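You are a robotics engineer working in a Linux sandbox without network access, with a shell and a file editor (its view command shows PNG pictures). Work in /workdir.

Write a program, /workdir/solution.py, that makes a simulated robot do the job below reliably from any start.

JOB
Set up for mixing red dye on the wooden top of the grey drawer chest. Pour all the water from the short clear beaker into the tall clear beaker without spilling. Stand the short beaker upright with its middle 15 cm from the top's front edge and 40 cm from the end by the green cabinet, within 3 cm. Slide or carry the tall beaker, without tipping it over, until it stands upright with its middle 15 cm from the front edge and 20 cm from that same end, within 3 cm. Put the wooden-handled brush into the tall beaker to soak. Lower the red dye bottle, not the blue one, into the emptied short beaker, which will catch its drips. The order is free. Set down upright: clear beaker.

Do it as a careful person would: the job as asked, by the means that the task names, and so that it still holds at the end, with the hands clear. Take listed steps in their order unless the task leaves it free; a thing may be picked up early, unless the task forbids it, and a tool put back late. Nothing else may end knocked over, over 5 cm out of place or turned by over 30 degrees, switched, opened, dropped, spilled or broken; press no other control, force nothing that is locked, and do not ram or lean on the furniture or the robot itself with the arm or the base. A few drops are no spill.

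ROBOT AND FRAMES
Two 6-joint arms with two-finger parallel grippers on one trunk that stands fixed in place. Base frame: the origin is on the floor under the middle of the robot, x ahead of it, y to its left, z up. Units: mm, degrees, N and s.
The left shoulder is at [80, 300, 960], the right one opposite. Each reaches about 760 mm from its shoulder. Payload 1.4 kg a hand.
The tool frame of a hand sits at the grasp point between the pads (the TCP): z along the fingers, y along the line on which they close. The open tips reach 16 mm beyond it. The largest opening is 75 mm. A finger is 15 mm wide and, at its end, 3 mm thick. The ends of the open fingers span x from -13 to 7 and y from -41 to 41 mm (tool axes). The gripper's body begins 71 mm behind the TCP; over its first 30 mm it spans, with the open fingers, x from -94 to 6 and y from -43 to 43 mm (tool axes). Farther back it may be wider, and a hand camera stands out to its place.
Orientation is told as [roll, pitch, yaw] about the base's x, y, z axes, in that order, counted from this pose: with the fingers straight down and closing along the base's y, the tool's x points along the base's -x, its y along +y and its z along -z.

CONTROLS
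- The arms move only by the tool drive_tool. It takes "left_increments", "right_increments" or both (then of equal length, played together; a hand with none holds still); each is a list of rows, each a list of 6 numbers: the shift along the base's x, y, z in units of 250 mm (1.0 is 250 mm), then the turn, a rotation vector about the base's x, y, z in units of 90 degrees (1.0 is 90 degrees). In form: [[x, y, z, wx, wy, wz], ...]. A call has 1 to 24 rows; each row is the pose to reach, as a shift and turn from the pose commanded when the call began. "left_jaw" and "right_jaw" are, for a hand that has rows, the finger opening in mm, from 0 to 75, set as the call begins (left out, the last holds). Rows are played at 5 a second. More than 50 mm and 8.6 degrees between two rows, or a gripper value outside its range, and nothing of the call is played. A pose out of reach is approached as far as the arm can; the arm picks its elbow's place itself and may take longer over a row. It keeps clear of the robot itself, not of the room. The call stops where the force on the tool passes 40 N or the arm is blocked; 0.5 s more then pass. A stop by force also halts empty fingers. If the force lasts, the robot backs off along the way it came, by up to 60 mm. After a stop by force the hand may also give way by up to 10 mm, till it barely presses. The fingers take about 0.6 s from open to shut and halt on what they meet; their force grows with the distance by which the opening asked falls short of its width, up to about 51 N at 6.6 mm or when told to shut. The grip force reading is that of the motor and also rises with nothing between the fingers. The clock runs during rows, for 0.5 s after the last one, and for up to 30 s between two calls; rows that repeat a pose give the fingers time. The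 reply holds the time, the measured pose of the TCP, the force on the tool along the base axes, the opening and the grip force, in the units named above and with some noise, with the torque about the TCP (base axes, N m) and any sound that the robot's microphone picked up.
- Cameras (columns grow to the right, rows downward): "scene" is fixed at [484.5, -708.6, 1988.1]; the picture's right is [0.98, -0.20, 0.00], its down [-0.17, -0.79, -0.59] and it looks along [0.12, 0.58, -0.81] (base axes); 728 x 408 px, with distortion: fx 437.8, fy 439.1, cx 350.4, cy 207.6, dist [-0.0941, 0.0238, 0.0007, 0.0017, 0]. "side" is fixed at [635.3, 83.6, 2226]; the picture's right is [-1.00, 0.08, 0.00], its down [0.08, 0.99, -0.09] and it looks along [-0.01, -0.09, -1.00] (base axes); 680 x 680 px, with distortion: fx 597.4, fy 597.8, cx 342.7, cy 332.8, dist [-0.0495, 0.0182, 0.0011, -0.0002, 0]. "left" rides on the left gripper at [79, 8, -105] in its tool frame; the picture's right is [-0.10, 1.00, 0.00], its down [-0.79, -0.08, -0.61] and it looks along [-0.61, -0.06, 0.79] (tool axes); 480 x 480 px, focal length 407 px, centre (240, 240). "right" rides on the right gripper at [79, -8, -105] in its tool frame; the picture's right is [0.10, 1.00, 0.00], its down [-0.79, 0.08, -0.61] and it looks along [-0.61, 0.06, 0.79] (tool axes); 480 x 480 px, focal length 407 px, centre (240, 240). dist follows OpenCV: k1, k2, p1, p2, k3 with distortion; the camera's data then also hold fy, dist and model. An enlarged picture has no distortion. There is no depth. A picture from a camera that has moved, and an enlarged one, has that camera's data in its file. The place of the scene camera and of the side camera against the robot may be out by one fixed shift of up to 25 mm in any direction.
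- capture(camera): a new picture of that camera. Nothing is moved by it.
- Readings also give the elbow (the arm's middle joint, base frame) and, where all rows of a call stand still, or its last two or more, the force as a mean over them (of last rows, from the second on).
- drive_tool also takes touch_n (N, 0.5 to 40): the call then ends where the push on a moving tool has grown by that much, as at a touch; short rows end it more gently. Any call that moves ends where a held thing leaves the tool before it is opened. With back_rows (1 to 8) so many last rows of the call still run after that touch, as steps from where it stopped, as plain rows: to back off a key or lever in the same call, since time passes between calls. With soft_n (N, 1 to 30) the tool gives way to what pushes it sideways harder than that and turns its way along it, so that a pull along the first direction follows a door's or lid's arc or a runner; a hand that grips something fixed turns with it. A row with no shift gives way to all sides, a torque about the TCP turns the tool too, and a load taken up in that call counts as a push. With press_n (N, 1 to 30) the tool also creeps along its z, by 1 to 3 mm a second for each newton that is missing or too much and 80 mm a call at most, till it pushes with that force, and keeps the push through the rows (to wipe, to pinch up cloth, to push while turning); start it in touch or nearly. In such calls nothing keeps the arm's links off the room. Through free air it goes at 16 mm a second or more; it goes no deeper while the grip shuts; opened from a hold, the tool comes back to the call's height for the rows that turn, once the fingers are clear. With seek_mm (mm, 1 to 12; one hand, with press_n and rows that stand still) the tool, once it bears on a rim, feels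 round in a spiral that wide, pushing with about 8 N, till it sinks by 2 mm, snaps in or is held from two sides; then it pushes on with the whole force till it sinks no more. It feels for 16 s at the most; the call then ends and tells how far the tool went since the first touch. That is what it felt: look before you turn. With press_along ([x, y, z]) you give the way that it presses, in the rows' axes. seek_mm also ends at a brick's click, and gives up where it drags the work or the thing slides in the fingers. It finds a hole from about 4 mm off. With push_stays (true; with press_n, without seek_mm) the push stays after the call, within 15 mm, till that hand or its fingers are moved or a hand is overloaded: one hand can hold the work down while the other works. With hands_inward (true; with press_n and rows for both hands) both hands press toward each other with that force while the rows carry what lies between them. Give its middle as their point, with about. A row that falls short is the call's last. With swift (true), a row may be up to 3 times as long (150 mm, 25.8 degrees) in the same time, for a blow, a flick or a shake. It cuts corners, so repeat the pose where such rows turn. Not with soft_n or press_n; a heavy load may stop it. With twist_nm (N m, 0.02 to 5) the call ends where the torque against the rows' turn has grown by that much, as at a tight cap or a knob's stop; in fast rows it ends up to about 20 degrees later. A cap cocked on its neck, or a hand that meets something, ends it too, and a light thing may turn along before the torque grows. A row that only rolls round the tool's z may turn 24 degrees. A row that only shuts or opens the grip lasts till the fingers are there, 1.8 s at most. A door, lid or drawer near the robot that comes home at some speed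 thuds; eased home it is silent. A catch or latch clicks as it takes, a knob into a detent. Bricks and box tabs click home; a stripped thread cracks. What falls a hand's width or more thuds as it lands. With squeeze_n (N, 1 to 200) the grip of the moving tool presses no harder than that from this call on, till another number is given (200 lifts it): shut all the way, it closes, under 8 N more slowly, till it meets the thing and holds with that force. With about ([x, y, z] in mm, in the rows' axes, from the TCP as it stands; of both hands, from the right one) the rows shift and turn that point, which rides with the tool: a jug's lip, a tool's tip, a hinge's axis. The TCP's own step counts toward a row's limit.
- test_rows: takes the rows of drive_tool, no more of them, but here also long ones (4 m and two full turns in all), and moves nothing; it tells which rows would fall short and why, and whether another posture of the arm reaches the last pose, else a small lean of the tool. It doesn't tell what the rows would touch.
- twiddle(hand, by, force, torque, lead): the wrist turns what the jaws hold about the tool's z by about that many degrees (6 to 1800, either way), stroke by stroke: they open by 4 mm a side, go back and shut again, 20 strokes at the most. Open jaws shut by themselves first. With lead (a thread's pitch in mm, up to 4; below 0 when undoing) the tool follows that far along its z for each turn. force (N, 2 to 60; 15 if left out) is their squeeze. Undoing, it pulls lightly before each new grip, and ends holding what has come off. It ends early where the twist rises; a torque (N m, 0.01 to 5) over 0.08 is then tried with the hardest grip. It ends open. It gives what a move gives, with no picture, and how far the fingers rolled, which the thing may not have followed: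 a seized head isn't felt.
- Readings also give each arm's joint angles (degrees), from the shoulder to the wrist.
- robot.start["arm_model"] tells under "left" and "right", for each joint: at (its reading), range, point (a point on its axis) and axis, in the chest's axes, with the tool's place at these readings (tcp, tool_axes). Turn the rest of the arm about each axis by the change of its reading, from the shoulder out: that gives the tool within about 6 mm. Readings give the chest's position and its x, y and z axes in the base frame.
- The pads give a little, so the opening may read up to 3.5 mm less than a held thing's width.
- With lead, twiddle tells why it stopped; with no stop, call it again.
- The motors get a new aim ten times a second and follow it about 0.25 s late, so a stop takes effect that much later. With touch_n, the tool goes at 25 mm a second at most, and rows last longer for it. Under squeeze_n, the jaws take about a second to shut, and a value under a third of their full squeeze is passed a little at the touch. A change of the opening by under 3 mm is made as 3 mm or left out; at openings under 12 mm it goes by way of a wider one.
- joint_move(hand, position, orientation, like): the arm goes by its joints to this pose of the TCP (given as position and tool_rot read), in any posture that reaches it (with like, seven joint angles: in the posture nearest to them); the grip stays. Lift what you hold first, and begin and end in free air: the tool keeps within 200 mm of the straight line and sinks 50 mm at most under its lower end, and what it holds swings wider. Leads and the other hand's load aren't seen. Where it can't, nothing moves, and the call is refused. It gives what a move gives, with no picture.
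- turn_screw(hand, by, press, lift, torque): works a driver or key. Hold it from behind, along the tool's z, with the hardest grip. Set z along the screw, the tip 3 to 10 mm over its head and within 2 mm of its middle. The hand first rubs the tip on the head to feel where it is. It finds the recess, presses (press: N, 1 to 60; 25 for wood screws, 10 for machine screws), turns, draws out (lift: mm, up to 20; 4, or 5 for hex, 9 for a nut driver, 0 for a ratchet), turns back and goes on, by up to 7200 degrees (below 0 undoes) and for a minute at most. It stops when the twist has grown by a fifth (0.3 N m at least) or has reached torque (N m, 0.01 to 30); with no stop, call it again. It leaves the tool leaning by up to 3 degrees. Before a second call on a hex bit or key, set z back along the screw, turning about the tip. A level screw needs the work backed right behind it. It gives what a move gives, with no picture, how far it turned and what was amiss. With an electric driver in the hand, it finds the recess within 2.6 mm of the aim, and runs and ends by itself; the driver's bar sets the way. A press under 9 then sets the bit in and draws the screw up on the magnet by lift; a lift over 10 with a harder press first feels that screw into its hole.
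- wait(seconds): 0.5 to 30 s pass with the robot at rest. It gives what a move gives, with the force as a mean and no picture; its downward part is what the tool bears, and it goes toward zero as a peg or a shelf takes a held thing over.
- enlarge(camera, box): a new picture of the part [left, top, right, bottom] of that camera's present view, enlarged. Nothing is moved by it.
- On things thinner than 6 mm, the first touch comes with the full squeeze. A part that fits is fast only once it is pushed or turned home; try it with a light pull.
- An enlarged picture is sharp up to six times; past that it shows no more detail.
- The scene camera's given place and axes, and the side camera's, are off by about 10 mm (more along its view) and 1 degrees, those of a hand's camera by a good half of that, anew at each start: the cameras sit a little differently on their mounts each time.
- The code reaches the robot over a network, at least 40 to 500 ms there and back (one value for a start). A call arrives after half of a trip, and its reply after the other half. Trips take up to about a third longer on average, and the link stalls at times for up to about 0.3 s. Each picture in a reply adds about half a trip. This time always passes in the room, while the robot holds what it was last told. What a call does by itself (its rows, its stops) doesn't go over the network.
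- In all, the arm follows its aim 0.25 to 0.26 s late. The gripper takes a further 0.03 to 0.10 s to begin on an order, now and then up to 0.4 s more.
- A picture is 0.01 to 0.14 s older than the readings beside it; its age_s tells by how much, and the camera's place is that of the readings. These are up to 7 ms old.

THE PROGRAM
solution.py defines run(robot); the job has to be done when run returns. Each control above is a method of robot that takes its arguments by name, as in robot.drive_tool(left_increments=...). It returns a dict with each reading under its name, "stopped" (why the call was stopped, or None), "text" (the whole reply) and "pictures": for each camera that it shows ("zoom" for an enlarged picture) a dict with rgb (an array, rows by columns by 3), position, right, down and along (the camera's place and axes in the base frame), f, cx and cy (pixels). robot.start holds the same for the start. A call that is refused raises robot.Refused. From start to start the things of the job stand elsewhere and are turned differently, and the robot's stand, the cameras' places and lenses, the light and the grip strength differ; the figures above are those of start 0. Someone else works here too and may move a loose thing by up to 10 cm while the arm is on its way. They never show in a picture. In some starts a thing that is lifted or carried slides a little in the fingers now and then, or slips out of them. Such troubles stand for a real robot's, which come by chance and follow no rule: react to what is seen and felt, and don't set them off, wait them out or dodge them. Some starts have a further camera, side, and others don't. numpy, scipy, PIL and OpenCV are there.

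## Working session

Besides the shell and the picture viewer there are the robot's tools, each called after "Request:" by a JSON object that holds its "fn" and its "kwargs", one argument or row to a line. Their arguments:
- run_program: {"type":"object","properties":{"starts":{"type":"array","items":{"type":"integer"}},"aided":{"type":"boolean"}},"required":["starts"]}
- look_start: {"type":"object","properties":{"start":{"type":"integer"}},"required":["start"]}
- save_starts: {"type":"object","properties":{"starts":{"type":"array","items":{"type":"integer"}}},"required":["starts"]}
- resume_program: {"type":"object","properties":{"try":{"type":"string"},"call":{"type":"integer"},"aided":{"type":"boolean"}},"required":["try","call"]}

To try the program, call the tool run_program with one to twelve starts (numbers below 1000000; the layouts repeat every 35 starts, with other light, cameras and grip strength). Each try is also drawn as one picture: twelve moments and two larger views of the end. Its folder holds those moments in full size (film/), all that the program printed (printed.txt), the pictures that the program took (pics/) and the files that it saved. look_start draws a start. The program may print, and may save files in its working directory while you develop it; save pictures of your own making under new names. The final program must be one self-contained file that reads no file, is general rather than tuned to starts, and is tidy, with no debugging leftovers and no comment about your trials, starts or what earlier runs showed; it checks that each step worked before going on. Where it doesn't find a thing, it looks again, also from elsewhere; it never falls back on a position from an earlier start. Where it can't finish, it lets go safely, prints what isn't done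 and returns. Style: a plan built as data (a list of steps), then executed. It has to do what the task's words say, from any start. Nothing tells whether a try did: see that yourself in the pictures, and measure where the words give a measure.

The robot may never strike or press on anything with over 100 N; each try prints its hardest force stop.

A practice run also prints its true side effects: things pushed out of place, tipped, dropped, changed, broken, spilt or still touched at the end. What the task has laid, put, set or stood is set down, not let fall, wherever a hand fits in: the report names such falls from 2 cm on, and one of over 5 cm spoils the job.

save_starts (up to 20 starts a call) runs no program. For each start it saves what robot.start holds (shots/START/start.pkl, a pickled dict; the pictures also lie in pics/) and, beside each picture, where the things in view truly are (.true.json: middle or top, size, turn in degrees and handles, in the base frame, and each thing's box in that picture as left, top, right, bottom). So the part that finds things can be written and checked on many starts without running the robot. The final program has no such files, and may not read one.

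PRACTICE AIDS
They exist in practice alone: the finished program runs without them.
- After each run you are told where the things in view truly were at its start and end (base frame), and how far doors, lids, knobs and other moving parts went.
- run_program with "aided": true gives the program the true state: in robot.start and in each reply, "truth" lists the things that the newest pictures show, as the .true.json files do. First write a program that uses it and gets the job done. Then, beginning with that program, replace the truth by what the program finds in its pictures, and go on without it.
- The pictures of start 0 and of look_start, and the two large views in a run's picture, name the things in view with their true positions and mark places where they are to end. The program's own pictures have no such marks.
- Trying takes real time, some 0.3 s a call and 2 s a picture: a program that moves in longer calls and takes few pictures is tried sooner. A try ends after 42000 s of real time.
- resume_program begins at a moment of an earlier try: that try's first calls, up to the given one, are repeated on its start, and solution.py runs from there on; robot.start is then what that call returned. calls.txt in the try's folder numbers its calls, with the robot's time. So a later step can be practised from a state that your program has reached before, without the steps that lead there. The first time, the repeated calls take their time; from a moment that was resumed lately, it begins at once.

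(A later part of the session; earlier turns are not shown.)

```bash
cd /workdir && cat src/25_route.py src/30_view.py
```

```text
def clearance(scene, tools, load):
    """How high above the top a load hangs at these tool poses."""
    points = transform(tools @ load[1], surface(load[0]))
    return points[..., 2].min(-1) - scene.top[2, 3]


def route(side, scene, start, end, jaw, load=None):
    """Waypoints from start to end that keep clear of everything, or None.

    Plain ways are tried along with random detours. A load is carried just above the top
    as far as may be, so that it can't fall far, and a beaker turns about the vertical only.
    """
    def strain_at(tools):
        return strain(side, scene, tools, jaw, load=load, on_top=bool(load))

    def cost_of(waypoints):
        tools = along(waypoints, 14.0, 7.0)
        cost, fall = strain_at(tools), 0.0
        cost[:3 * cramped[0]] = cost[::-1][:3 * cramped[1]] = 0
        if load:
            heights, low = clearance(scene, tools, load), CARRY_HEIGHT[load[0]]
            lowest = min(clearance(scene, start, load), heights[-1], low) - 3
            cost += IMPOSSIBLE * (heights < lowest)
            fall = FALL_COST[load[0]] * np.interp(heights - low, (3, 30, 90), (0, 1, 1.5))
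        return cost.max() + (0.3 * cost + 0.25 + fall).sum() + 0.5 * len(waypoints)

    def part_way(share):
        offset, spin = difference(start, end)
        return moved(start, share * offset, share * spin)

    def at_height(pose, z):
        return moved(pose, UP * (z - pose[2, 3]))

    def varied(pose, offset, spin):
        pose = moved(pose, offset, spin * (UP if load and load[0] in BEAKERS else 1))
        if load and (height := clearance(scene, pose, load)) < 60:
            return moved(pose, UP * (CARRY_HEIGHT[load[0]] - height))
        return pose

    def detour(share):
        pose = part_way(share)
        spin = random.normal(0, (8, 8, 17)) - pose[:3, 1] * random.normal(10, 15)
        return varied(pose, random.normal((-25, 0, 35), (80, 80, 60)), spin)

    random = np.random.default_rng(0)
    cramped = strain_at(np.stack([start, end])) >= IMPOSSIBLE
    long_way_round = moved(part_way(0.5), np.zeros(3), 180 * UP)
    stepped = [[start, at_height(pose, start[2, 3]), at_height(pose, end[2, 3]), end]
               for pose in map(part_way, np.linspace(0.1, 0.9, 9))]
    raised = [[start, *(at_height(pose, max(z, pose[2, 3])) for pose in through), end]
              for through in ([start, end], [start, long_way_round, end])
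              for z in range(990, 1280, 30)]
    best = min([start, end], [start, at_height(start, end[2, 3]), end],
               [start, at_height(end, start[2, 3]), end], *stepped, *raised, key=cost_of)
    least = cost_of(best)
    for attempt in range(1500):
        if attempt > 400 and least < IMPOSSIBLE:
            break
        way = list(best)
        k = random.integers(1, len(way))
        if attempt % 3 == 0:
            way[1:-1] = map(detour, np.sort(random.uniform(0, 1, random.integers(1, 4))))
        elif attempt % 3 == 1 or k == len(way) - 1:
            middle = moved(way[k - 1], *np.multiply(difference(way[k - 1], way[k]), 0.5))
            way.insert(k, varied(middle, random.normal(0, 45, 3), random.normal(0, 8, 3)))
        else:
            way[k] = varied(way[k], random.normal(0, 20, 3), random.normal(0, 5, 3))
        cost = cost_of(way)
        if cost < least:
            best, least = way, cost
    return best if least < IMPOSSIBLE else None


# ------------------------------------------------------------------------------ seeing

FINGER_OUTLINE = ((-28, 37.6, -13), (-6, 37.4, 14.5), (4, 37.7, 15.8), (6.3, 39.9, 16),
                  (7, 44.3, -13.2), (7.8, 52.7, -35.2))
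PLAIN, COOL, WARM, WOODEN, REDDISH, BLUISH, YELLOW, DARK = range(8)

# The tint in which a thing's outline stands out from its ground: (up to z, tint).
TINTS = {
    TALL: ((150, COOL),),
    SHORT: ((100, COOL),),
    RED: ((110, REDDISH), (130, DARK)),
    BLUE: ((110, BLUISH), (130, DARK)),
    BRUSH: ((33, YELLOW), (58, COOL), (188, PLAIN)),
}

# The coloured part by which a lying thing is spotted: its tint, and its way to the middle.
MARKS = {BRUSH: (YELLOW, 77.0), RED: (REDDISH, -25.0)}


def blurred(image, sigma):
    return cv2.GaussianBlur(image, (0, 0), sigma)


def camera_pose(picture):
    pose = np.eye(4)
    pose[:3] = np.column_stack([picture[key] for key in ("right", "down", "along", "position")])
    return pose


def lens(picture):
    """The camera matrix and the distortion, as OpenCV takes them."""
    matrix = np.array([[picture["f"], 0, picture["cx"]],
                       [0, picture.get("fy", picture["f"]), picture["cy"]], [0, 0, 1]])
    return matrix, np.array(picture.get("dist", np.zeros(5)), float)


class View:
    """A picture without distortion, with its camera's pose, its edges and its tints."""

    def __init__(self, picture):
        self.f, self.centre = picture["f"], np.array([picture["cx"], picture["cy"]])
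        self.pose = camera_pose(picture)
        rgb = np.asarray(picture["rgb"], np.float32)
        if "dist" in picture:
            rgb = cv2.undistort(rgb, *lens(picture), None, lens({**picture, "fy": self.f})[0])
        red, green, blue = cv2.split(np.log(blurred(rgb, 1.0) + 14))
        light, warmth = (red + green + blue) / 3, red - blue
        redness = ramp(red - green, 0.55, 0.95) - ramp(-warmth, -0.05, 0.3)
        self.tints = np.dstack([0 * light, -7 * warmth, 7 * warmth, 3 * ramp(warmth, 0.3, 0.7),
                                3 * redness, -3 * redness, 3 * ramp(green - blue, 0.6, 0.95),
                                -3 * light])
        self.edges = self.thin_edges([light, warmth, green - (red + blue) / 2])
        self.cover = np.full(light.shape, np.inf, np.float32)
        self.levels = {}

    @staticmethod
    def thin_edges(channels):
        """Edges one pixel wide, each as its strength times the cosine and the sine of
        twice its normal's angle."""
        slope = sum((cv2.Sobel(c, -1, 1, 0) + 1j * cv2.Sobel(c, -1, 0, 1)) ** 2 for c in channels)
        energy, angle = np.abs(slope), np.angle(slope) / 2
        rows, columns = np.indices(energy.shape, dtype=np.float32)
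        beside = [cv2.remap(energy, columns + s * np.cos(angle), rows + s * np.sin(angle),
                            cv2.INTER_LINEAR) for s in (-1, 1)]
        grain = np.clip(6 * np.median(energy), 0.02, 0.1)
        edges = (energy >= np.maximum(*beside)) * slope / (energy + grain)
        return np.dstack([edges.real, edges.imag]).astype(np.float32)

    def level(self, blur):
        """The edges and the tints, blurred by about that many pixels."""
        blur = 2 ** (np.round(2 * np.log2(np.clip(blur, 1, 24))) / 2)
        if blur not in self.levels:
            edges = 4 * blur * (blurred(self.edges, blur) - blurred(self.edges, 3 * blur))
            self.levels[blur] = edges, blurred(self.tints, 0.6 * blur), blur
        return self.levels[blur]

    def pixels(self, points):
        """The pixels and the depths of points in the base frame."""
        local = (points - self.pose[:3, 3]) @ self.pose[:3, :3]
        depth = np.maximum(local[..., 2], 1.0)
        return self.f * local[..., :2] / depth[..., None] + self.centre, depth

    @staticmethod
    def sample(image, pixels, *channel):
        column, row = (np.clip(pixels[..., k] + 0.5, 0, image.shape[1 - k] - 1).astype(np.intp)
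                       for k in (0, 1))
        return image[(row, column, *channel)]

    def hide(self, spheres):
        """Note spheres, as rows of (x, y, z, radius), that hide what lies behind them."""
        pixels, depths = self.pixels(spheres[:, :3])
        for k in np.argsort(-depths):
            if depths[k] > 2 * spheres[k, 3]:
                cv2.circle(self.cover, pixels[k].round().astype(int).tolist(),
                           int(self.f * spheres[k, 3] / depths[k]), float(depths[k]), -1)

    def without(self, things):
        """This view with these things blanked out, so that nothing else is taken for them."""
        view = copy(self)
        view.cover = self.cover.copy()
        for name, pose in things.items():
            pixels, depths = self.pixels(transform(pose, surface(name)))
            if depths.min() > 30:
                hull = cv2.convexHull(pixels.round().astype(np.int32))
                cv2.fillConvexPoly(view.cover, hull, 0)
                cv2.polylines(view.cover, [hull], True, 0, int(7 * self.f / depths.mean()) + 1)
        return view

    def shows(self, name, pose):
        """The share of a thing's outline that would be in sight."""
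        return self.evidence(SHAPES[name], pose[None], 1.5)[1][0]

    def evidence(self, shape, poses, blur):
        """For each pose of a shape: how well the picture matches the part of its outline
        that is in sight, and which share of the outline that is. blur is in mm."""
        eye = np.einsum("nij,ni->nj", poses[:, :3, :3], self.pose[:3, 3] - poses[:, :3, 3])
        middle, reach, inner, shown, tint = shape.outline(eye)
        pixels, depth = self.pixels(transform(poses, middle))
        tangent = self.pixels(transform(poses, middle + reach))[0] - pixels
        weight = shown * np.linalg.norm(tangent, axis=-1) * depth
        normal = unit(tangent[..., ::-1] * [1, -1])
        inward = self.pixels(transform(poses, inner))[0] - pixels
        normal *= np.sign((inward * normal).sum(-1, keepdims=True))
        edges, tints, blur = self.level(blur * self.f / np.median(depth[:, 0]))
        edge = cv2.remap(edges, pixels.astype(np.float32), None, cv2.INTER_LINEAR)
        edge = (edge[..., 0] * (normal[..., 0] ** 2 - normal[..., 1] ** 2)
                + edge[..., 1] * 2 * normal[..., 0] * normal[..., 1])
        step = normal * (1.5 + blur)
        outside, *insides = (self.sample(tints, pixels + way, tint)
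                             for way in (-step, step, step + shape.solid * inward))
        contrast = np.tanh(np.array(insides) - outside).mean(0)
        size = np.array(self.cover.shape[::-1])
        seen = weight * ((np.abs(pixels - size / 2) < size / 2 - 3).all(-1)
                         & (depth < self.sample(self.cover, pixels)))
        count = 1 + (tint != PLAIN)
        in_sight = (seen * count).sum(1) + 1e-9
        match = (seen * (np.tanh(1.3 * edge) + contrast)).sum(1) / in_sight
        return match, in_sight / ((weight * count).sum(1) + 1e-9)


class Lathe:
    """The outline of a thing that is round about its z axis, or that much flatter along x."""
    solid = 0.5

    def __init__(self, profile, tints, clear=False, flatness=1.0):
        low, high = profile[0][0], profile[-1][0]
        corners = np.array([(low, 0), *profile, (high, 0)], float)
        self.middle, self.clear, self.scale = UP * (low + high) / 2, clear, (flatness, 1, 1)
        faces = np.diff(corners, axis=0)
        normals = unit(faces[:, ::-1] * [-1, 1])
        self.sides = np.array([(*(corner + face * (k + 0.5) / count), *(face / count), *normal)
                               for corner, face, normal in zip(corners, faces, normals)
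                               for count in [int(np.ceil(face[0] / 12 - 0.1))]
                               for k in range(count)]).T
        self.rings = np.array([(*corner, 2 * np.pi * k / count, 2 * np.pi / count, *below, *above)
                               for corner, below, above in zip(corners[1:], normals, normals[1:])
                               for count in [int(corner[1] / 2) + 4] for k in range(count)]).T
        heights = np.concatenate([self.sides[0], self.sides[0], self.rings[0]])
        limits, tints = np.transpose(tints)
        self.tint = tints[np.searchsorted(limits, heights)]
        self.inner = np.outer(np.clip(heights, low + 6, high - 6), UP)

    @staticmethod
    def around(z, radius, angle):
        return np.stack(np.broadcast_arrays(radius * np.cos(angle), radius * np.sin(angle), z), -1)

    def outline(self, eye):
        """As seen from each eye point: the middles of short lines, their lengths as vectors,
        points on their inner sides, how well they show, and the tint inside them."""
        x, y, height = (eye / self.scale).T[..., None]
        distance, bearing = np.hypot(x, y) + 1e-6, np.arctan2(y, x)
        z, radius, rise, widening, up, out = self.sides
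        cosine = (radius - (height - z) * up / out) / distance
        grazing = np.arccos(np.clip(cosine, -1, 1))
        parts = [(self.around(z, radius, angle), self.around(rise, widening, angle),
                  np.abs(cosine) < 1, True) for angle in (bearing - grazing, bearing + grazing)]
        z, radius, angle, arc, *normals = self.rings
        below, above = (up * (height - z) + out * (distance * np.cos(angle) - radius) > 0
                        for up, out in (normals[:2], normals[2:]))
        parts.append((self.around(z, radius, bearing + angle),
                      self.around(0, radius * arc, bearing + angle + np.pi / 2),
                      (below != above) | self.clear, below != above))
        middle, reach, shown = (np.concatenate([part[k] for part in parts], 1) for k in range(3))
        outer = np.concatenate([np.broadcast_to(part[3], part[2].shape) for part in parts], 1)
        return (middle * self.scale, reach * self.scale, self.inner,
                shown * np.where(self.tint == PLAIN, 0.4, 1.0), np.where(outer, self.tint, PLAIN))


class Brush:
    """The outline of a flat head on a round handle."""
    solid = Lathe.solid
    middle = UP * HEIGHT[BRUSH] / 2
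    parts = (Lathe(PROFILES[BRUSH][:2], TINTS[BRUSH], flatness=0.5),
             Lathe(PROFILES[BRUSH][2:], TINTS[BRUSH]))

    def outline(self, eye):
        pairs = zip(*(part.outline(eye) for part in self.parts))
        return [np.concatenate(pair, axis) for pair, axis in zip(pairs, (1, 1, 0, 1, 1))]


def dashes(corners, spacing):
    """The middles of short lines along these corners, and their lengths as vectors."""
    corners = np.asarray(corners, float)
    return np.swapaxes([(start + (end - start) * (k + 0.5) / count, (end - start) / count)
                        for start, end in zip(corners, corners[1:])
                        for count in [int(np.linalg.norm(end - start) / spacing) + 1]
                        for k in range(count)], 0, 1)


class Slab:
    """The outline of the wooden top."""
    solid = 0.02

    def __init__(self):
        corners = np.array([(0, 0, 0), (1, 0, 0), (1, 1, 0), (0, 1, 0), (0, 0, 0)]) * (*TOP_SIZE, 0)
        self.middle = corners[2] / 2
        self.lines, self.reach = dashes(corners, 40.0)

    def outline(self, eye):
        side_shows = ((eye[:, None] - self.lines) * np.cross(self.reach, UP)).sum(-1) > 0
        lines = self.lines - TOP_THICKNESS * side_shows[..., None] * UP
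        return lines, self.reach, self.middle[None], 1.0, np.full(len(self.lines), WOODEN)


class Fingers:
    """The outline of the wide open fingers in the tool frame, as the hand's camera sees it."""
    solid = 0.3
    middle = HAND_CAMERA

    def __init__(self):
        lines, reach = dashes(FINGER_OUTLINE, 3.0)
        inner = (lines + np.mean(FINGER_OUTLINE, 0)) / 2
        self.parts = [np.concatenate([part, part * [1, -1, 1]]) for part in (lines, reach, inner)]

    def outline(self, eye):
        return *self.parts, 1.0, np.full(len(self.parts[0]), DARK)


SHAPES = {name: Brush() if name == BRUSH else Lathe(PROFILES[name], TINTS[name], name in BEAKERS)
          for name in PROFILES}
HANDLE = Lathe(((95, 8.5), (188, 8.5)), ((188, WARM),))
NECK = Lathe(BOTTLE_PROFILE[1:], TINTS[RED])
SLAB, FINGERS = Slab(), Fingers()


@dataclass
class Sighting:
    pose: np.ndarray
    match: float
    in_sight: float


def fit(views, shape, guess, spread, blur, seeds=None, pivot=None):
    """The pose near the guess in which a shape explains the views best.

    spread holds how far the guess may be off: three shifts and three turns in the frame
    pivot, or else in base axes about the shape's middle. The search begins at the seeds
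    (such changes), if given, and under that much blur, which is then taken away by stages.
    """
    spread = np.asarray(spread, float)
    pivot = shift(*transform(guess, [shape.middle])[0]) if pivot is None else pivot
    lever = np.linalg.norm(shape.middle) * np.pi / 180
    worth = 60 / np.clip(sum(view.evidence(shape, guess[None], blur)[1] for view in views), 0.1, 1)
    random = np.random.default_rng(0)

    def poses_of(changes):
        poses = shift(*changes[:, :3].T)
        poses[:, :3, :3] = Rotation.from_rotvec(changes[:, 3:], degrees=True).as_matrix()
        return pivot @ poses @ (inverse(pivot) @ guess)

    def merit(changes):
        poses = poses_of(changes)
        looks = (view.evidence(shape, poses, blur) for view in views)
        return (worth * sum((match - 0.2) * share for match, share in looks)
                - 0.5 * ((changes / np.maximum(spread, 1e-6)) ** 2).sum(1))

    changes = random.normal(0, 1, (2500, 6)) * spread if seeds is None else seeds
    while True:
        merits = np.concatenate([merit(changes[k:k + 2500]) for k in range(0, len(changes), 2500)])
        best = changes[np.argsort(-merits)[:30]]
        if blur < 0.5:
            break
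        blur *= 0.78
        parent, a, b = best[random.integers(0, len(best), (3, 300))]
        jitter = np.minimum(0.7 * blur / np.repeat((1, lever), 3), 0.5 * spread)
        changes = np.concatenate([best, parent + 0.6 * (a - b) * random.random((300, 1))
                                  + jitter * random.normal(0, 1, (300, 6))])
    pose = poses_of(best[:1])
    match, share = np.concatenate([view.evidence(shape, pose, 1.5) for view in views], 1)
    return Sighting(pose[0], match @ share / (share.sum() + 1e-9), share.sum())


def fit_sparingly(view, shape, guess, spreads, pivot=None):
    """The fit within the first spread, unless a later, wider one matches clearly better
    with a believable turn."""
    best = None
    for spread in spreads:
        sighting = fit([view], shape, guess, spread, 2.5 + spread[0] / 4, pivot=pivot)
        believable = lean(inverse(guess) @ sighting.pose) < 25
        if best is None or believable and sighting.match > best.match + 0.12:
            best = sighting
        if best.match > 0.7:
            break
    return best


def grid(*ranges):
    """Changes for fit: all mixes of these shifts along x and y and turns about z."""
    x, y, spin = mixes(*ranges)
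    return np.column_stack([x, y, 0 * x, 0 * x, 0 * x, spin])


def find_top(view):
    """The top's pose as a fixed camera sees it, wherever it stands before the robot."""
    ahead = shift(600.0, 0.0, TOP_HEIGHT) @ turn("z", -90.0) @ shift(*-SLAB.middle)
    seeds = grid(np.arange(-350, 351, 50), np.arange(-750, 751, 50), np.arange(-63, 64, 7))
    rough = fit([view], SLAB, ahead, (500, 800, 45, 1.3, 1.3, 60), 40.0, seeds)
    return fit([view], SLAB, rough.pose, (25, 25, 25, 1.3, 1.3, 1.5), 14.0)


def levelling(view, top):
    """The change to a camera's pose that brings the top it sees level and to its height."""
    eye = shift(*view.pose[:3, 3])
    spin = np.degrees(np.cross(top[:3, 2], UP))
    change = moved(eye, np.zeros(3), spin) @ inverse(eye)
    return shift(0.0, 0.0, TOP_HEIGHT - (change @ top)[2, 3]) @ change


def revisit(views, name, pose):
    """Look for a thing about where it stood."""
    return fit(views, SHAPES[name], pose, (9, 9, 0, 0, 0, 5 * (lean(pose) > 45)), 4.0)


def search(views, scene, name, upright):
    """Look for a thing all over the top, but rather near where it was last seen."""
    spots = transform(scene.top, grid(np.arange(-40, TOP_SIZE[0], 12),
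                                      np.arange(-40, TOP_SIZE[1], 12), [0])[:, :3])
    x, y, _ = scene.things.get(name, scene.top)[:3, 3]
    guess, spins = scene.spot(x, y), np.zeros(len(spots))
    if not upright:
        tint, to_middle = MARKS[name]
        marked = sum(view.sample(view.level(2)[1], view.pixels(spots + 12 * UP)[0], tint)
                     for view in views)
        guess, spins = guess @ lying(name, 0.0), np.tile(np.arange(-180.0, 180, 6), 60)
        spots = (np.repeat(spots[np.argsort(-marked)[:60]], 60, axis=0)
                 + to_middle * turn("z", spins)[:, :3, 0])
    middle = transform(guess, [SHAPES[name].middle])[0]
    seeds = np.column_stack([(spots - middle)[:, :2], np.zeros((len(spots), 3)), spins])
    far = 250.0 if name in scene.things else 5000.0
    return fit(views, SHAPES[name], guess, (far, far, 0, 0, 0, 0 if upright else 1000), 6.0, seeds)


def find_inside(views, name, upright):
    """What stands out of a beaker's mouth: the bottle's neck, or the brush's handle, which
    may lean any way. upright is the thing's pose in the middle of that beaker."""
    if name == RED:
        return fit(views, NECK, upright, (8, 8, 2, 0, 0, 0), 3.0)
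    tilt, way = mixes(range(0, 33, 2), np.radians(range(0, 360, 6)))
    direction = np.column_stack([np.cos(way), np.sin(way), 0 * way])
    slid = np.interp(tilt, (14, 30), (0, -36))[:, None]
    seeds = np.hstack([slid * direction, tilt[:, None] * np.cross(UP, direction)])
    return fit(views, HANDLE, upright, (25, 25, 2, 25, 25, 0), 3.0, seeds, upright)


class Eyes:
    """The cameras, with what has been learnt about how they really sit."""

    def __init__(self, robot, arms):
        self.robot, self.arms = robot, arms
        self.pictures = robot.start["pictures"]
        self.corrections = {}
        self.mounts = {side: inverse(arm.pose) @ camera_pose(self.pictures[side])
                       for side, arm in arms.items()}

    def hand_view(self, arm):
        view = View(self.robot.capture(camera=arm.side)["pictures"][arm.side])
        view.pose = arm.pose @ self.mounts[arm.side]
        fingers = finger_spheres(arm.width)
        view.hide(np.column_stack([transform(arm.pose, fingers[:, :3]), fingers[:, 3]]))
        return view

    def finger_view(self, arm):
        """A hand camera's view in the tool frame, with the fingers not masked."""
        view = View(self.robot.capture(camera=arm.side)["pictures"][arm.side])
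        view.pose = self.mounts[arm.side]
        return view

    def tie_to_fingers(self, arm, views):
        """Correct a hand camera's mount by where it sees the open fingers."""
        fingers = fit(views, FINGERS, np.eye(4), (5, 4, 7, 0.4, 0.4, 0.4), 3.0)
        if fingers.match > 0.4:
            self.mounts[arm.side] = inverse(fingers.pose) @ self.mounts[arm.side]

    def hide_arms(self, view):
        view.hide(np.concatenate([arm_spheres(side, arm.pose, arm.width)
                                  for side, arm in self.arms.items()]))
        return view

    def tie_to_top(self):
        """Correct the fixed cameras by where they see the top. Gives its pose, or None."""
        sightings = []
        for camera in sorted({"scene", "side"} & set(self.pictures)):
            view = self.hide_arms(View(self.robot.capture(camera=camera)["pictures"][camera]))
            top = find_top(view)
            if top.match > 0.62 and top.in_sight > 0.45:
                level = levelling(view, top.pose) @ top.pose
                sightings.append((top.match, camera, top.pose, level))
        if not sightings:
            return None
        *_, surest = max(sightings)
        agreeing = [sighting for sighting in sightings if apart(sighting[3], surest) < 80]
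        mean = np.mean([level for *_, level in agreeing], axis=0)
        top = shift(*mean[:2, 3], TOP_HEIGHT) @ turn("z", heading(mean[:, 0]))
        self.corrections = {camera: top @ inverse(pose) for _, camera, pose, _ in agreeing}
        return top

    def tie_together(self, views, things):
        """Shift the fixed cameras, given a view of each, till they agree on these things."""
        sightings = [[revisit([view], *thing) for view in views] for thing in things.items()]
        places = np.array([[seen.pose[:3, 3] for seen in row] for row in sightings
                           if all(seen.match > 0.4 and seen.in_sight > 0.6 for seen in row)])
        if len(places) > 1 and len(views) == len(self.corrections):
            offsets = np.median(places.mean(1, keepdims=True) - places, axis=0)
            for camera, offset in zip(self.corrections, offsets):
                self.corrections[camera] = shift(*offset) @ self.corrections[camera]

    def fixed_views(self, points):
        """Pictures of these points from the fixed cameras, enlarged as far as they fit."""
        views = []
        for camera, correction in self.corrections.items():
            picture = self.pictures[camera]
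            local = transform(inverse(correction @ camera_pose(picture)), points)
            pixels = cv2.projectPoints(local, np.zeros(3), np.zeros(3), *lens(picture))[0][:, 0]
            low, high = np.clip([pixels.min(0), pixels.max(0)], 0, picture["rgb"].shape[1::-1])
            if (high - low).min() > 30:
                reply = self.robot.enlarge(camera=camera, box=[int(x) for x in (*low, *high)])
                view = View(reply["pictures"]["zoom"])
                view.pose = correction @ view.pose
                views.append(self.hide_arms(view))
        return views

    def shift_all(self, change):
        self.corrections = {camera: change @ correction
                            for camera, correction in self.corrections.items()}
```

```bash
cd /workdir && cat src/40_arm.py src/60_job.py
```

```text
# ------------------------------------------------------------------------------ moving

ROW_UNITS = np.repeat((250.0, 90.0), 3)
HELD_WIDTHS = {TALL: (1, 17), SHORT: (1, 17), RED: (19, 32), BRUSH: (11, 23)}


class Setback(Exception):
    """A step did not go as planned; the job goes on from a fresh look."""


class NoWay(Setback):
    """A move was not begun, for want of reach or room."""


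class Arm:
    """One arm. Its joints are soft, so the command is kept apart from the reading."""

    def __init__(self, robot, side):
        self.robot, self.side = robot, side
        self.reading = robot.start
        self.command = self.pose
        self.jaw = self.width
        self.lead = np.zeros(6)
        self.load = None  # what it holds: (name, the thing's pose in the tool frame)
        self.way_out = None  # while the fingers are round a thing: the pose to back off to

    @property
    def aim(self):
        """The pose last aimed at."""
        return moved(self.command, -self.lead[:3], -self.lead[3:])

    @property
    def pose(self):
        rotation = Rotation.from_euler("xyz", self.reading[f"{self.side}_tool_rot"], degrees=True)
        pose = shift(*self.reading[f"{self.side}_position"])
        pose[:3, :3] = rotation.as_matrix()
        return pose @ FINGERS_DOWN

    @property
    def width(self):
        return self.reading[f"{self.side}_gripper_width"]

    def holds(self, name):
        """Whether the shut fingers stand as far apart as on this thing."""
        return HELD_WIDTHS[name][0] < self.width < HELD_WIDTHS[name][1]

    def play(self, poses):
        """Send one row for each pose, led by what the arm is known to trail."""
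        poses, shortfalls = list(poses), 0
        while poses:
            aims = [moved(pose, self.lead[:3], self.lead[3:]) for pose in poses[:24]]
            rows = [(np.concatenate(difference(self.command, aim)) / ROW_UNITS).tolist()
                    for aim in aims]
            self.reading = self.robot.drive_tool(
                **{f"{self.side}_increments": rows, f"{self.side}_jaw": self.jaw})
            if self.reading["stopped"]:
                self.command, self.lead = self.pose, np.zeros(6)
                raise Setback(self.reading["stopped"])
            short = re.search(r"out of reach.*?row (\d+).*?by ([\d.]+) mm", self.reading["text"])
            self.command, poses = aims[-1], poses[int(short[1]) if short else 24:]
            if short:  # such a row ends the call, with the command at the nearest pose in reach
                self.command = moved(self.pose, self.lead[:3], self.lead[3:])
                shortfalls += 1
                if float(short[2]) > 20 or shortfalls > 8:
                    raise Setback(f"a pose is out of the {self.side} arm's reach")
                if poses:
                    poses[:1] = between(self.aim, poses[0], 45.0, 8.0)

    def follow(self, waypoints, step=30.0, turn_step=6.5):
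        """Go through the waypoints from the pose last aimed at, easing in and out."""
        fine = along([self.aim, *waypoints], step / 8, turn_step / 8)
        done, chosen = 0, []
        while done < len(fine):
            left = len(fine) - done
            done += min(8, 3 + done // 2, max(2, left // 2), left)
            chosen.append(fine[done - 1])
        self.play(chosen)

    def settle(self, tolerance=2.0, most=45.0, rounds=4):
        """Lead the command further, by no more than `most`, till the reading lies at the aim."""
        before = self.lead
        for _ in range(rounds):
            offset, spin = difference(self.pose, self.aim)
            if np.linalg.norm(offset) < tolerance and np.linalg.norm(spin) < 1.5:
                return
            more = self.lead - before + np.concatenate([limited(offset, 35.0), limited(spin, 7.0)])
            more = np.concatenate([limited(more[:3], most), limited(more[3:], most / 5)])
            aim, self.lead = self.aim, before + more
            self.play([aim] * 2)
        if np.linalg.norm(difference(self.pose, self.aim)[0]) > 16:
            raise Setback(f"the {self.side} hand does not get to its aim")

    def go(self, target, step, tolerance=2.0, most=45.0):
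        self.follow([target], step)
        self.settle(tolerance, most)

    def tare(self):
        """Count the lead from here, so that it tells what a load adds."""
        self.command, self.lead = self.aim, np.zeros(6)

    def sink(self, height):
        """Go down by steps until the load, about that far above its ground, holds the hand
        up. Gives what is left of the height."""
        stuck = 0.0
        while height > -25 and stuck < np.interp(height, (2, 12), (7, 24)):
            step, before = np.clip(height / 4, 5, 12), self.pose[2, 3]
            self.follow([moved(self.aim, -step * UP)], 10.0)
            sunk = before - self.pose[2, 3]
            height, stuck = height - sunk, max(stuck + step - 1.8 * sunk, 0)
        return height

    def set_jaw(self, opening):
        self.jaw = opening
        self.play([self.aim] * 5)


# ---------------------------------------------------------------------------- the work

ATTEMPTS, SETBACKS_IN_A_ROW = 14, 5

# The deeper the fingers reach over a beaker's curved wall, the farther it holds them apart.
LEAST_PINCH, FIRM_PINCH = 2.5, 4.2

# A rim is taken to lie this much higher till it is seen from close by.
RIM_MARGIN = 5.0

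# As shifts and turns: how far a load may slide between the pads (in the tool frame), and
# how far it may hang from where the readings put it (ahead of the hand, aside and up).
SLIDE = {TALL: (7, 1.5, 7, 2.5, 6, 2.5), SHORT: (7, 1.5, 7, 2.5, 6, 2.5),
         RED: (4, 1.5, 4, 1.5, 6, 1.5)}
SAG = {**dict.fromkeys(SLIDE, (8, 8, 3, 2.5, 3.5, 2.5)), BRUSH: (8, 8, 8, 3, 9, 3)}
TURNED_FAR = (1.5, 1, 1.5, 1, 3, 1)

# A beaker that the top takes over moves this far ahead, as the wrist springs back.
SPRING_BACK = 5.0

# The match from which a thing counts as seen: from afar, by the hand that takes it, from
# afar while it is held, and inside its beaker.
SURE = {TALL: 0.47, SHORT: 0.47, RED: 0.35, BLUE: 0.32, BRUSH: 0.3}
SURE_NEAR = {TALL: 0.48, SHORT: 0.48, RED: 0.55, BRUSH: 0.55}
SURE_HELD = {TALL: 0.38, SHORT: 0.38, RED: 0.3, BRUSH: 0.36}
SURE_INSIDE = {RED: 0.37, BRUSH: 0.42}

# Other places for the hands, which uncover the top and look down on it.
VANTAGES = [{side: shift(*shoulder) @ turn("z", np.sign(shoulder[1]) * yaw) @ shift(220, 0, 180)
             @ turn("y", -34.0) @ FINGERS_DOWN for side, shoulder in SHOULDERS.items()}
            for yaw in (45, 5, -35)]


def easiest(cost, purpose):
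    """The indices of the spin and of the lean with which a held thing strains least."""
    if cost.min() >= IMPOSSIBLE:
        raise NoWay(f"no way to {purpose} with this grip")
    return np.unravel_index(np.argmin(cost + LEAN_COSTS), cost.shape)


def required_way(scene, step, sides):
    way = choose_way(scene, step, sides)
    if way.cost >= IMPOSSIBLE:
        raise NoWay(f"no way to {step}")
    return way


def find_load(views, name, tool, held):
    """Where a load hangs, as the mean of what those views tell that show enough of it."""
    expected = tool @ held
    pivot = shift(*tool[:3, 3]) @ turn("z", heading(tool[:, 1]) - 90)
    spreads = [np.multiply(SAG[name], factor) for factor in (1, TURNED_FAR)]
    changes, weights = [np.zeros((2, 3))], [0.01]
    for view in views:
        if view.shows(name, expected) > 0.3:
            seen = fit_sparingly(view, SHAPES[name], expected, spreads, pivot)
            changes.append(difference(expected, untwisted(seen.pose, expected)))
            weights.append(max(seen.match - SURE_HELD[name], 0) * seen.in_sight)
    return moved(expected, *np.average(changes, 0, weights))


class Job:
    def __init__(self, robot):
        self.robot = robot
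        self.arms = {side: Arm(robot, side) for side in SHOULDERS}
        self.eyes = Eyes(robot, self.arms)
        self.scene = Scene(None, {}, doubt=20.0)

    # Looking

    def wake(self):
        """Raise the hands to rest, and learn how their cameras sit."""
        for side, arm in self.arms.items():
            arm.jaw, views = 75.0, []
            for pose in (moved(arm.aim, UP * max((REST[side] - arm.aim)[2, 3], 0)), REST[side]):
                arm.follow([pose])
                views.append(self.eyes.finger_view(arm))
            self.eyes.tie_to_fingers(arm, views)

    def views_of_top(self):
        corners = mixes((-50, TOP_SIZE[0]), (-60, TOP_SIZE[1]), (0, 160)).T
        return self.eyes.fixed_views(transform(self.scene.top, corners))

    def locate(self, views, name, others):
        """Where the views show a thing, apart from these other things; None if nowhere."""
        things = self.scene.things
        if CONTAINERS.get(name) in things and self.scene.poured:
            inside = find_inside(views, name, self.scene.goal(name))
            if inside.match > SURE_INSIDE[name] and inside.in_sight > 0.3:
                return self.scene.goal(name)
        others = {other: things[other] for other in others if other != CONTAINERS.get(name)}
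        views = [view.without(others) for view in views]
        stayed = self.stayed(views, name)
        if stayed.match < SURE[name]:
            for upright in {BRUSH: [False], RED: [True, False]}.get(name, [True]):
                found = search(views, self.scene, name, upright)
                if (found.match > max(SURE[name], stayed.match + 0.12) and found.in_sight > 0.4
                        and room(name, found.pose, others.items()) > -15):
                    return found.pose
        return stayed.pose if stayed.match > 0.65 * SURE[name] else None

    def stayed(self, views, name):
        """The sighting of a thing about where it was; without a match if that is hidden."""
        pose = self.scene.things.get(name)
        if pose is not None and (name != BRUSH or lean(pose) > 45):
            sighting = revisit(views, name, pose)
            if sighting.in_sight > 0.2:
                return sighting
        return Sighting(pose, 0.0, 0.0)

    def survey(self, views, names):
        """Find these things, the plainest first. Gives the names of those not seen."""
        def plainness(name):
            if name == BRUSH or self.scene.container_of(name):
                return -1
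            if name in self.scene.things:
                return self.stayed(views, name).match
            return search(views, self.scene, name, True).match

        found, unseen = [name for name in self.scene.things if name not in names], []
        for name in sorted(names, key=plainness, reverse=True):
            pose = self.locate(views, name, found)
            if pose is None:
                unseen.append(name)
            else:
                self.scene.things[name] = pose
                found.append(name)
        return unseen

    def take_stock(self):
        """Find the top and all things, with the hands at rest or, if need be, elsewhere."""
        unseen = list(PROFILES)
        for vantage in [{}, *VANTAGES]:
            for side, pose in vantage.items():
                self.arms[side].follow([pose])
            if self.scene.top is None:
                self.scene.top = self.eyes.tie_to_top()
            if self.scene.top is not None:
                self.realign(UP * (TOP_HEIGHT - self.scene.top[2, 3]))
                views = self.views_of_top()
                unseen = self.survey(views, unseen)
                self.eyes.tie_together(views, self.scene.things)
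                for side in vantage:
                    if unseen:
                        unseen = self.survey([self.eyes.hand_view(self.arms[side])], unseen)
            if not set(unseen) - {BLUE}:
                break
        for side in vantage:
            self.arms[side].follow([VANTAGES[1][side], REST[side]])
        for name in set(unseen) - {BLUE}:
            print(f"The {name} is nowhere to be seen.")
            self.scene.things.pop(name, None)

    def confirm(self, views, load=None):
        """Check that what these views show of the things stands where it stood."""
        for name in self.scene.without(load).things:
            if self.scene.container_of(name) or self.scene.contents(name):
                continue
            sighting = self.stayed(views, name)
            if sighting.in_sight > 0.6:
                strayed = apart(sighting.pose, self.scene.things[name])
                if sighting.match < 0.65 * SURE[name] or strayed > 30:
                    raise Setback(f"the {name} is no longer where it stood")
                if sighting.match > SURE[name]:
                    self.scene.things[name] = sighting.pose

    def realign(self, offset):
        """Shift all that the fixed cameras tell, so that it agrees with the arm at work."""
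        self.eyes.shift_all(shift(*offset))
        self.scene = self.scene.shifted(shift(*offset))

    def sight(self, arm, name, way, spread, most):
        """A thing's pose as the hand's camera sees it, within about spread of the way's. If
        it is more than `most` off, the thing has been moved."""
        turns = np.full(3, 0.8 + spread / 12) * (1, 1, 3 if lean(way.source) > 45 else 0)
        spreads = np.outer((1, 1.8), (spread, spread, min(spread, 8), *turns))
        seen = fit_sparingly(self.eyes.hand_view(arm), SHAPES[name], way.source, spreads)
        strayed = apart(seen.pose @ way.grip, way.source @ way.grip)
        if seen.match < SURE_NEAR[name] or seen.in_sight < 0.04 or strayed > most:
            raise Setback(f"the hand's camera does not see the {name} where it stood")
        return seen.pose

    def check_hold(self, arm):
        """Check that the load is still held, and see how it now lies in the fingers. Of the
        brush the hand's camera sees too little for that."""
        name, expected = arm.load[0], arm.pose @ arm.load[1]
        if not arm.holds(name):
            raise Setback(f"the {name} is not in the fingers")
        if name in SLIDE:
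            spreads = [np.multiply(SLIDE[name], factor) for factor in (0.35, 1, TURNED_FAR)]
            seen = fit_sparingly(self.eyes.hand_view(arm), SHAPES[name], expected, spreads,
                                 arm.pose)
            if seen.match > SURE_NEAR[name] and seen.in_sight > 0.15:
                arm.load = name, inverse(arm.pose) @ untwisted(seen.pose, expected)

    def check_load(self, arm):
        """See with the fixed cameras where the load truly hangs among the other things. Its
        height is better known from the lift, unless it has been turned over since."""
        self.check_hold(arm)
        name, held = arm.load
        x, y, z = arm.pose[:3, 3]
        views = self.eyes.fixed_views(
            mixes((x - 170, x + 170), (y - 170, y + 170), (TOP_HEIGHT, z + 20)).T)
        if views:
            hanging = find_load(views, name, arm.pose, held)
            self.confirm([view.without({name: hanging}) for view in views], name)
            offset = (arm.pose - hanging @ inverse(held))[:3, 3]
            self.realign(offset * (1, 1, name == BRUSH))
            if lean(hanging) < 45:  # a level load droops only till it is turned upright
                arm.load = name, inverse(arm.pose) @ moved(hanging, offset)

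    # Handling

    def travel(self, arm, target):
        name = arm.load[0] if arm.load else None
        way = route(arm.side, self.scene.without(name), arm.aim, target,
                    arm.width if name else arm.jaw, arm.load)
        if way is None:
            raise NoWay(f"the {arm.side} arm finds no free way")
        if not name:
            return arm.follow(way[1:])
        filled = self.scene.is_filled(name)
        for waypoint in way[1:]:
            if filled and arm.width < FIRM_PINCH and (waypoint - arm.aim)[2, 3] > 30:
                raise NoWay(f"the {name} has slid too far in the fingers to be raised")
            arm.follow([waypoint], *((12.0, 4.0) if filled else (18.0, 6.5)))
            arm.settle(4.0)

    def look_closer(self, arm, step, way):
        """Look at the thing with the hand that is to take it. Gives the way that then suits."""
        name, arm.jaw = step.name, JAW[step.name]
        self.travel(arm, lookout(arm.side, self.scene, name, way.source @ way.grip))
        self.confirm(self.views_of_top())
        way = replace(way, source=untwisted(self.scene.things[name], way.source))
        seen = self.sight(arm, name, way, spread=10 + self.scene.doubt / 2,
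                          most=40 + 8 * len(self.scene.failures))
        if name in BEAKERS:
            # A beaker that seems to lean tells that the hand leans, and with it the way ahead.
            ahead = (seen @ way.grip - arm.pose)[:3, 3]
            seen = moved(seen, np.cross(np.cross(seen[:3, 2], UP), ahead) + RIM_MARGIN * UP)
        self.realign(((seen - way.source) @ way.grip)[:3, 3])
        self.scene.doubt = 0.0
        return required_way(self.scene.with_thing(name, seen), step, [arm.side])

    def pick(self, arm, name, way):
        """Close in on a thing, grip it and lift it."""
        self.travel(arm, hovering(name, way.source, way.grip))
        arm.settle()
        source = self.sight(arm, name, way, spread=4, most=24)
        arm.way_out = hovering(name, source, way.grip)
        arm.follow([arm.way_out, source @ way.grip], 8.0)
        arm.settle(most=12.0)
        arm.tare()
        arm.set_jaw(0.0)
        for _ in range(2):
            if name in BEAKERS and arm.width < FIRM_PINCH:
                arm.set_jaw(24.0)
                arm.go(moved(arm.aim, -4 * UP), 8.0, most=8.0)
                arm.set_jaw(0.0)
        if not arm.holds(name) or arm.width < LEAST_PINCH:
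            raise Setback(f"the fingers missed the {name}")
        arm.load, arm.way_out, arm.lead = (name, inverse(way.grip)), None, np.zeros(6)
        self.check_hold(arm)
        self.realign(UP * (arm.pose - self.scene.things[name] @ inverse(arm.load[1]))[2, 3])
        arm.go(moved(arm.pose, UP * lift_height(name, self.scene.container_of(name))), 8.0, 3.0)
        self.check_load(arm)
        if name in BEAKERS and arm.width < FIRM_PINCH:
            raise Setback(f"the {name} hangs by the fingertips alone")

    def pour(self, arm):
        """Tilt the short beaker over the tall one, stage by stage, until it has run dry."""
        def costs():
            return pour_costs(arm.side, self.scene, slants @ inverse(arm.load[1]))

        def tools(tilts):
            slant = slants[np.argmin(costs()[facing] + LEAN_COSTS)]
            return (pouring(self.scene.things[TALL], SPINS[facing], hand, np.array(tilts))
                    @ slant @ inverse(arm.load[1]))

        rim, hand = shift(0.0, 0.0, HEIGHT[SHORT]), np.sign(inverse(arm.load[1])[1, 3])
        slants = rim @ turn("y", LEANS) @ inverse(rim)
        facing, _ = easiest(costs(), "pour")
        self.travel(arm, tools(0))
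        reached = [0]
        try:
            for tilt in POUR_CURVE[1:, 0]:
                if reached[-1] in (0, 30):
                    self.check_load(arm)
                elif reached[-1] in (60, 90):
                    self.check_hold(arm)
                arm.follow(tools([reached[-1], tilt]), 10.0, 4.0 if tilt <= 30 else 2.2)
                reached.append(tilt)
                arm.settle(3.0, rounds=1)
            self.robot.wait(seconds=3)
            self.check_hold(arm)
            if lean(arm.pose @ arm.load[1]) < 94:
                raise Setback("the short beaker did not tilt far enough to run dry")
            self.scene.poured = True
        finally:
            if arm.holds(SHORT):
                arm.follow(tools(reached[::-1]), 18.0, 5.0)

    def put(self, arm, step):
        """Carry the load over its place, lower it till it stands, let go and back off."""
        def costs():
            return grip_costs(arm.side, self.scene, name, slants @ inverse(arm.load[1]),
                              step.place(self.scene), step.container)

        def over_place():
            cost, poses = costs()
            return (shift(0.0, 0.0, height) @ poses[spin] @ shift(-spring_back, 0.0, 0.0)
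                    @ slants[np.argmin(cost[spin] + LEAN_COSTS)] @ inverse(arm.load[1]))

        name, height = step.name, lift_height(step.name, step.container)
        slants = turn("y", LEANS * (lean(step.place(self.scene)) < 45))
        spring_back = SPRING_BACK * (name in BEAKERS)
        spin, _ = easiest(costs()[0], step)
        self.travel(arm, over_place())
        self.check_load(arm)
        arm.go(over_place(), 6.0)
        if arm.sink(height) > 40:
            arm.follow([over_place()], 8.0)
            raise Setback(f"the {name} met the rim of the {step.container}")
        self.scene = self.scene.with_thing(name, step.place(self.scene))
        arm.way_out = hovering(name, arm.pose @ arm.load[1], inverse(arm.load[1]))
        self.let_go(arm, JAW[name])

    def let_go(self, arm, opening):
        arm.set_jaw(opening)
        way_out, arm.way_out, arm.load, arm.lead = arm.way_out, None, None, np.zeros(6)
        arm.go(way_out, 8.0, 6.0)

    def perform(self, step):
        """Do one step of the plan and check that it worked."""
        way = required_way(self.scene, step, SHOULDERS)
        arm = self.arms[way.side]
        try:
            way = self.look_closer(arm, step, way)
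            self.pick(arm, step.name, way)
            if step.pour:
                self.pour(arm)
            self.put(arm, step)
        except Setback:
            self.scene.failures += (way,)
            raise
        self.travel(arm, REST[arm.side])
        self.take_stock()
        if step.aside is None and step.name in [other.name for other in open_steps(self.scene)]:
            raise Setback(f"the {step.name} did not end at its place")

    def set_down(self, arm):
        """Put the load back, or on the nearest free spot that suits the grip, or else lower
        it where it hangs."""
        def cost(step):
            place = step.place(self.scene)
            costs, _ = grip_costs(arm.side, self.scene, name, inverse(held)[None], place, None)
            return apart(place, arm.pose @ held) / 10 + remoteness(place) / 5 + costs.min()

        name, held = arm.load
        spots = [inverse(self.scene.top) @ self.scene.things[name], *free_spots(self.scene, name)]
        steps = [step for spot in spots if is_ready(self.scene, step := Step(name, aside=spot))]
        for step in sorted(steps, key=cost)[:8]:
            with suppress(NoWay):
                return self.put(arm, step)
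        if arm.sink(clearance(self.scene, arm.pose, arm.load)) > 40:
            raise NoWay(f"no way to set the {name} down")
        arm.way_out = backed_off(arm.side, self.scene.without(name), arm.pose, JAW[name])
        return self.let_go(arm, JAW[name])

    def unload(self, arm):
        """Set the load down or, if it has left the fingers, note where it must have landed."""
        name, hanging = arm.load[0], arm.pose @ arm.load[1]
        if arm.width < HELD_WIDTHS[name][0]:
            attitude = lying(name, heading(hanging[:, 2])) if name == BRUSH else np.eye(4)
            self.scene.things[name], arm.load = self.scene.spot(*hanging[:2, 3]) @ attitude, None
        else:
            self.survey([view.without({name: hanging}) for view in self.views_of_top()],
                        [other for other in PROFILES if other != name])
            self.set_down(arm)

    def get_ready(self):
        """Empty the hands safely, bring them to rest and see how things stand."""
        if self.scene.top is None:
            self.wake()
        for arm in self.arms.values():
            if arm.way_out is not None:
                self.let_go(arm, max(arm.jaw, 40.0))
            if arm.load:
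                self.unload(arm)
            if np.linalg.norm((arm.aim - REST[arm.side])[:3, 3]) > 20:
                with suppress(Setback):
                    arm.go(backed_off(arm.side, self.scene, arm.aim, arm.jaw), 12.0, 6.0)
                self.survey(self.views_of_top(), list(PROFILES))
                self.travel(arm, REST[arm.side])
        self.take_stock()


def run(robot):
    job, setbacks = Job(robot), 0
    for attempt in range(ATTEMPTS + 1):
        giving_up = attempt == ATTEMPTS or setbacks == SETBACKS_IN_A_ROW
        try:
            job.get_ready()
            plan = [] if giving_up else make_plan(job.scene)
            if plan:
                print("Plan:", "; ".join(map(str, plan)))
            for step in plan:
                job.perform(step)
                setbacks = 0
            if not plan or not open_steps(job.scene):
                break
        except (Setback, robot.Refused) as setback:
            print("Setback:", setback)
            setbacks += 1
            if giving_up:
                break
    undone = open_steps(job.scene)
    print("Not done: " + "; ".join(map(str, undone)) if undone else "All is done.")
```

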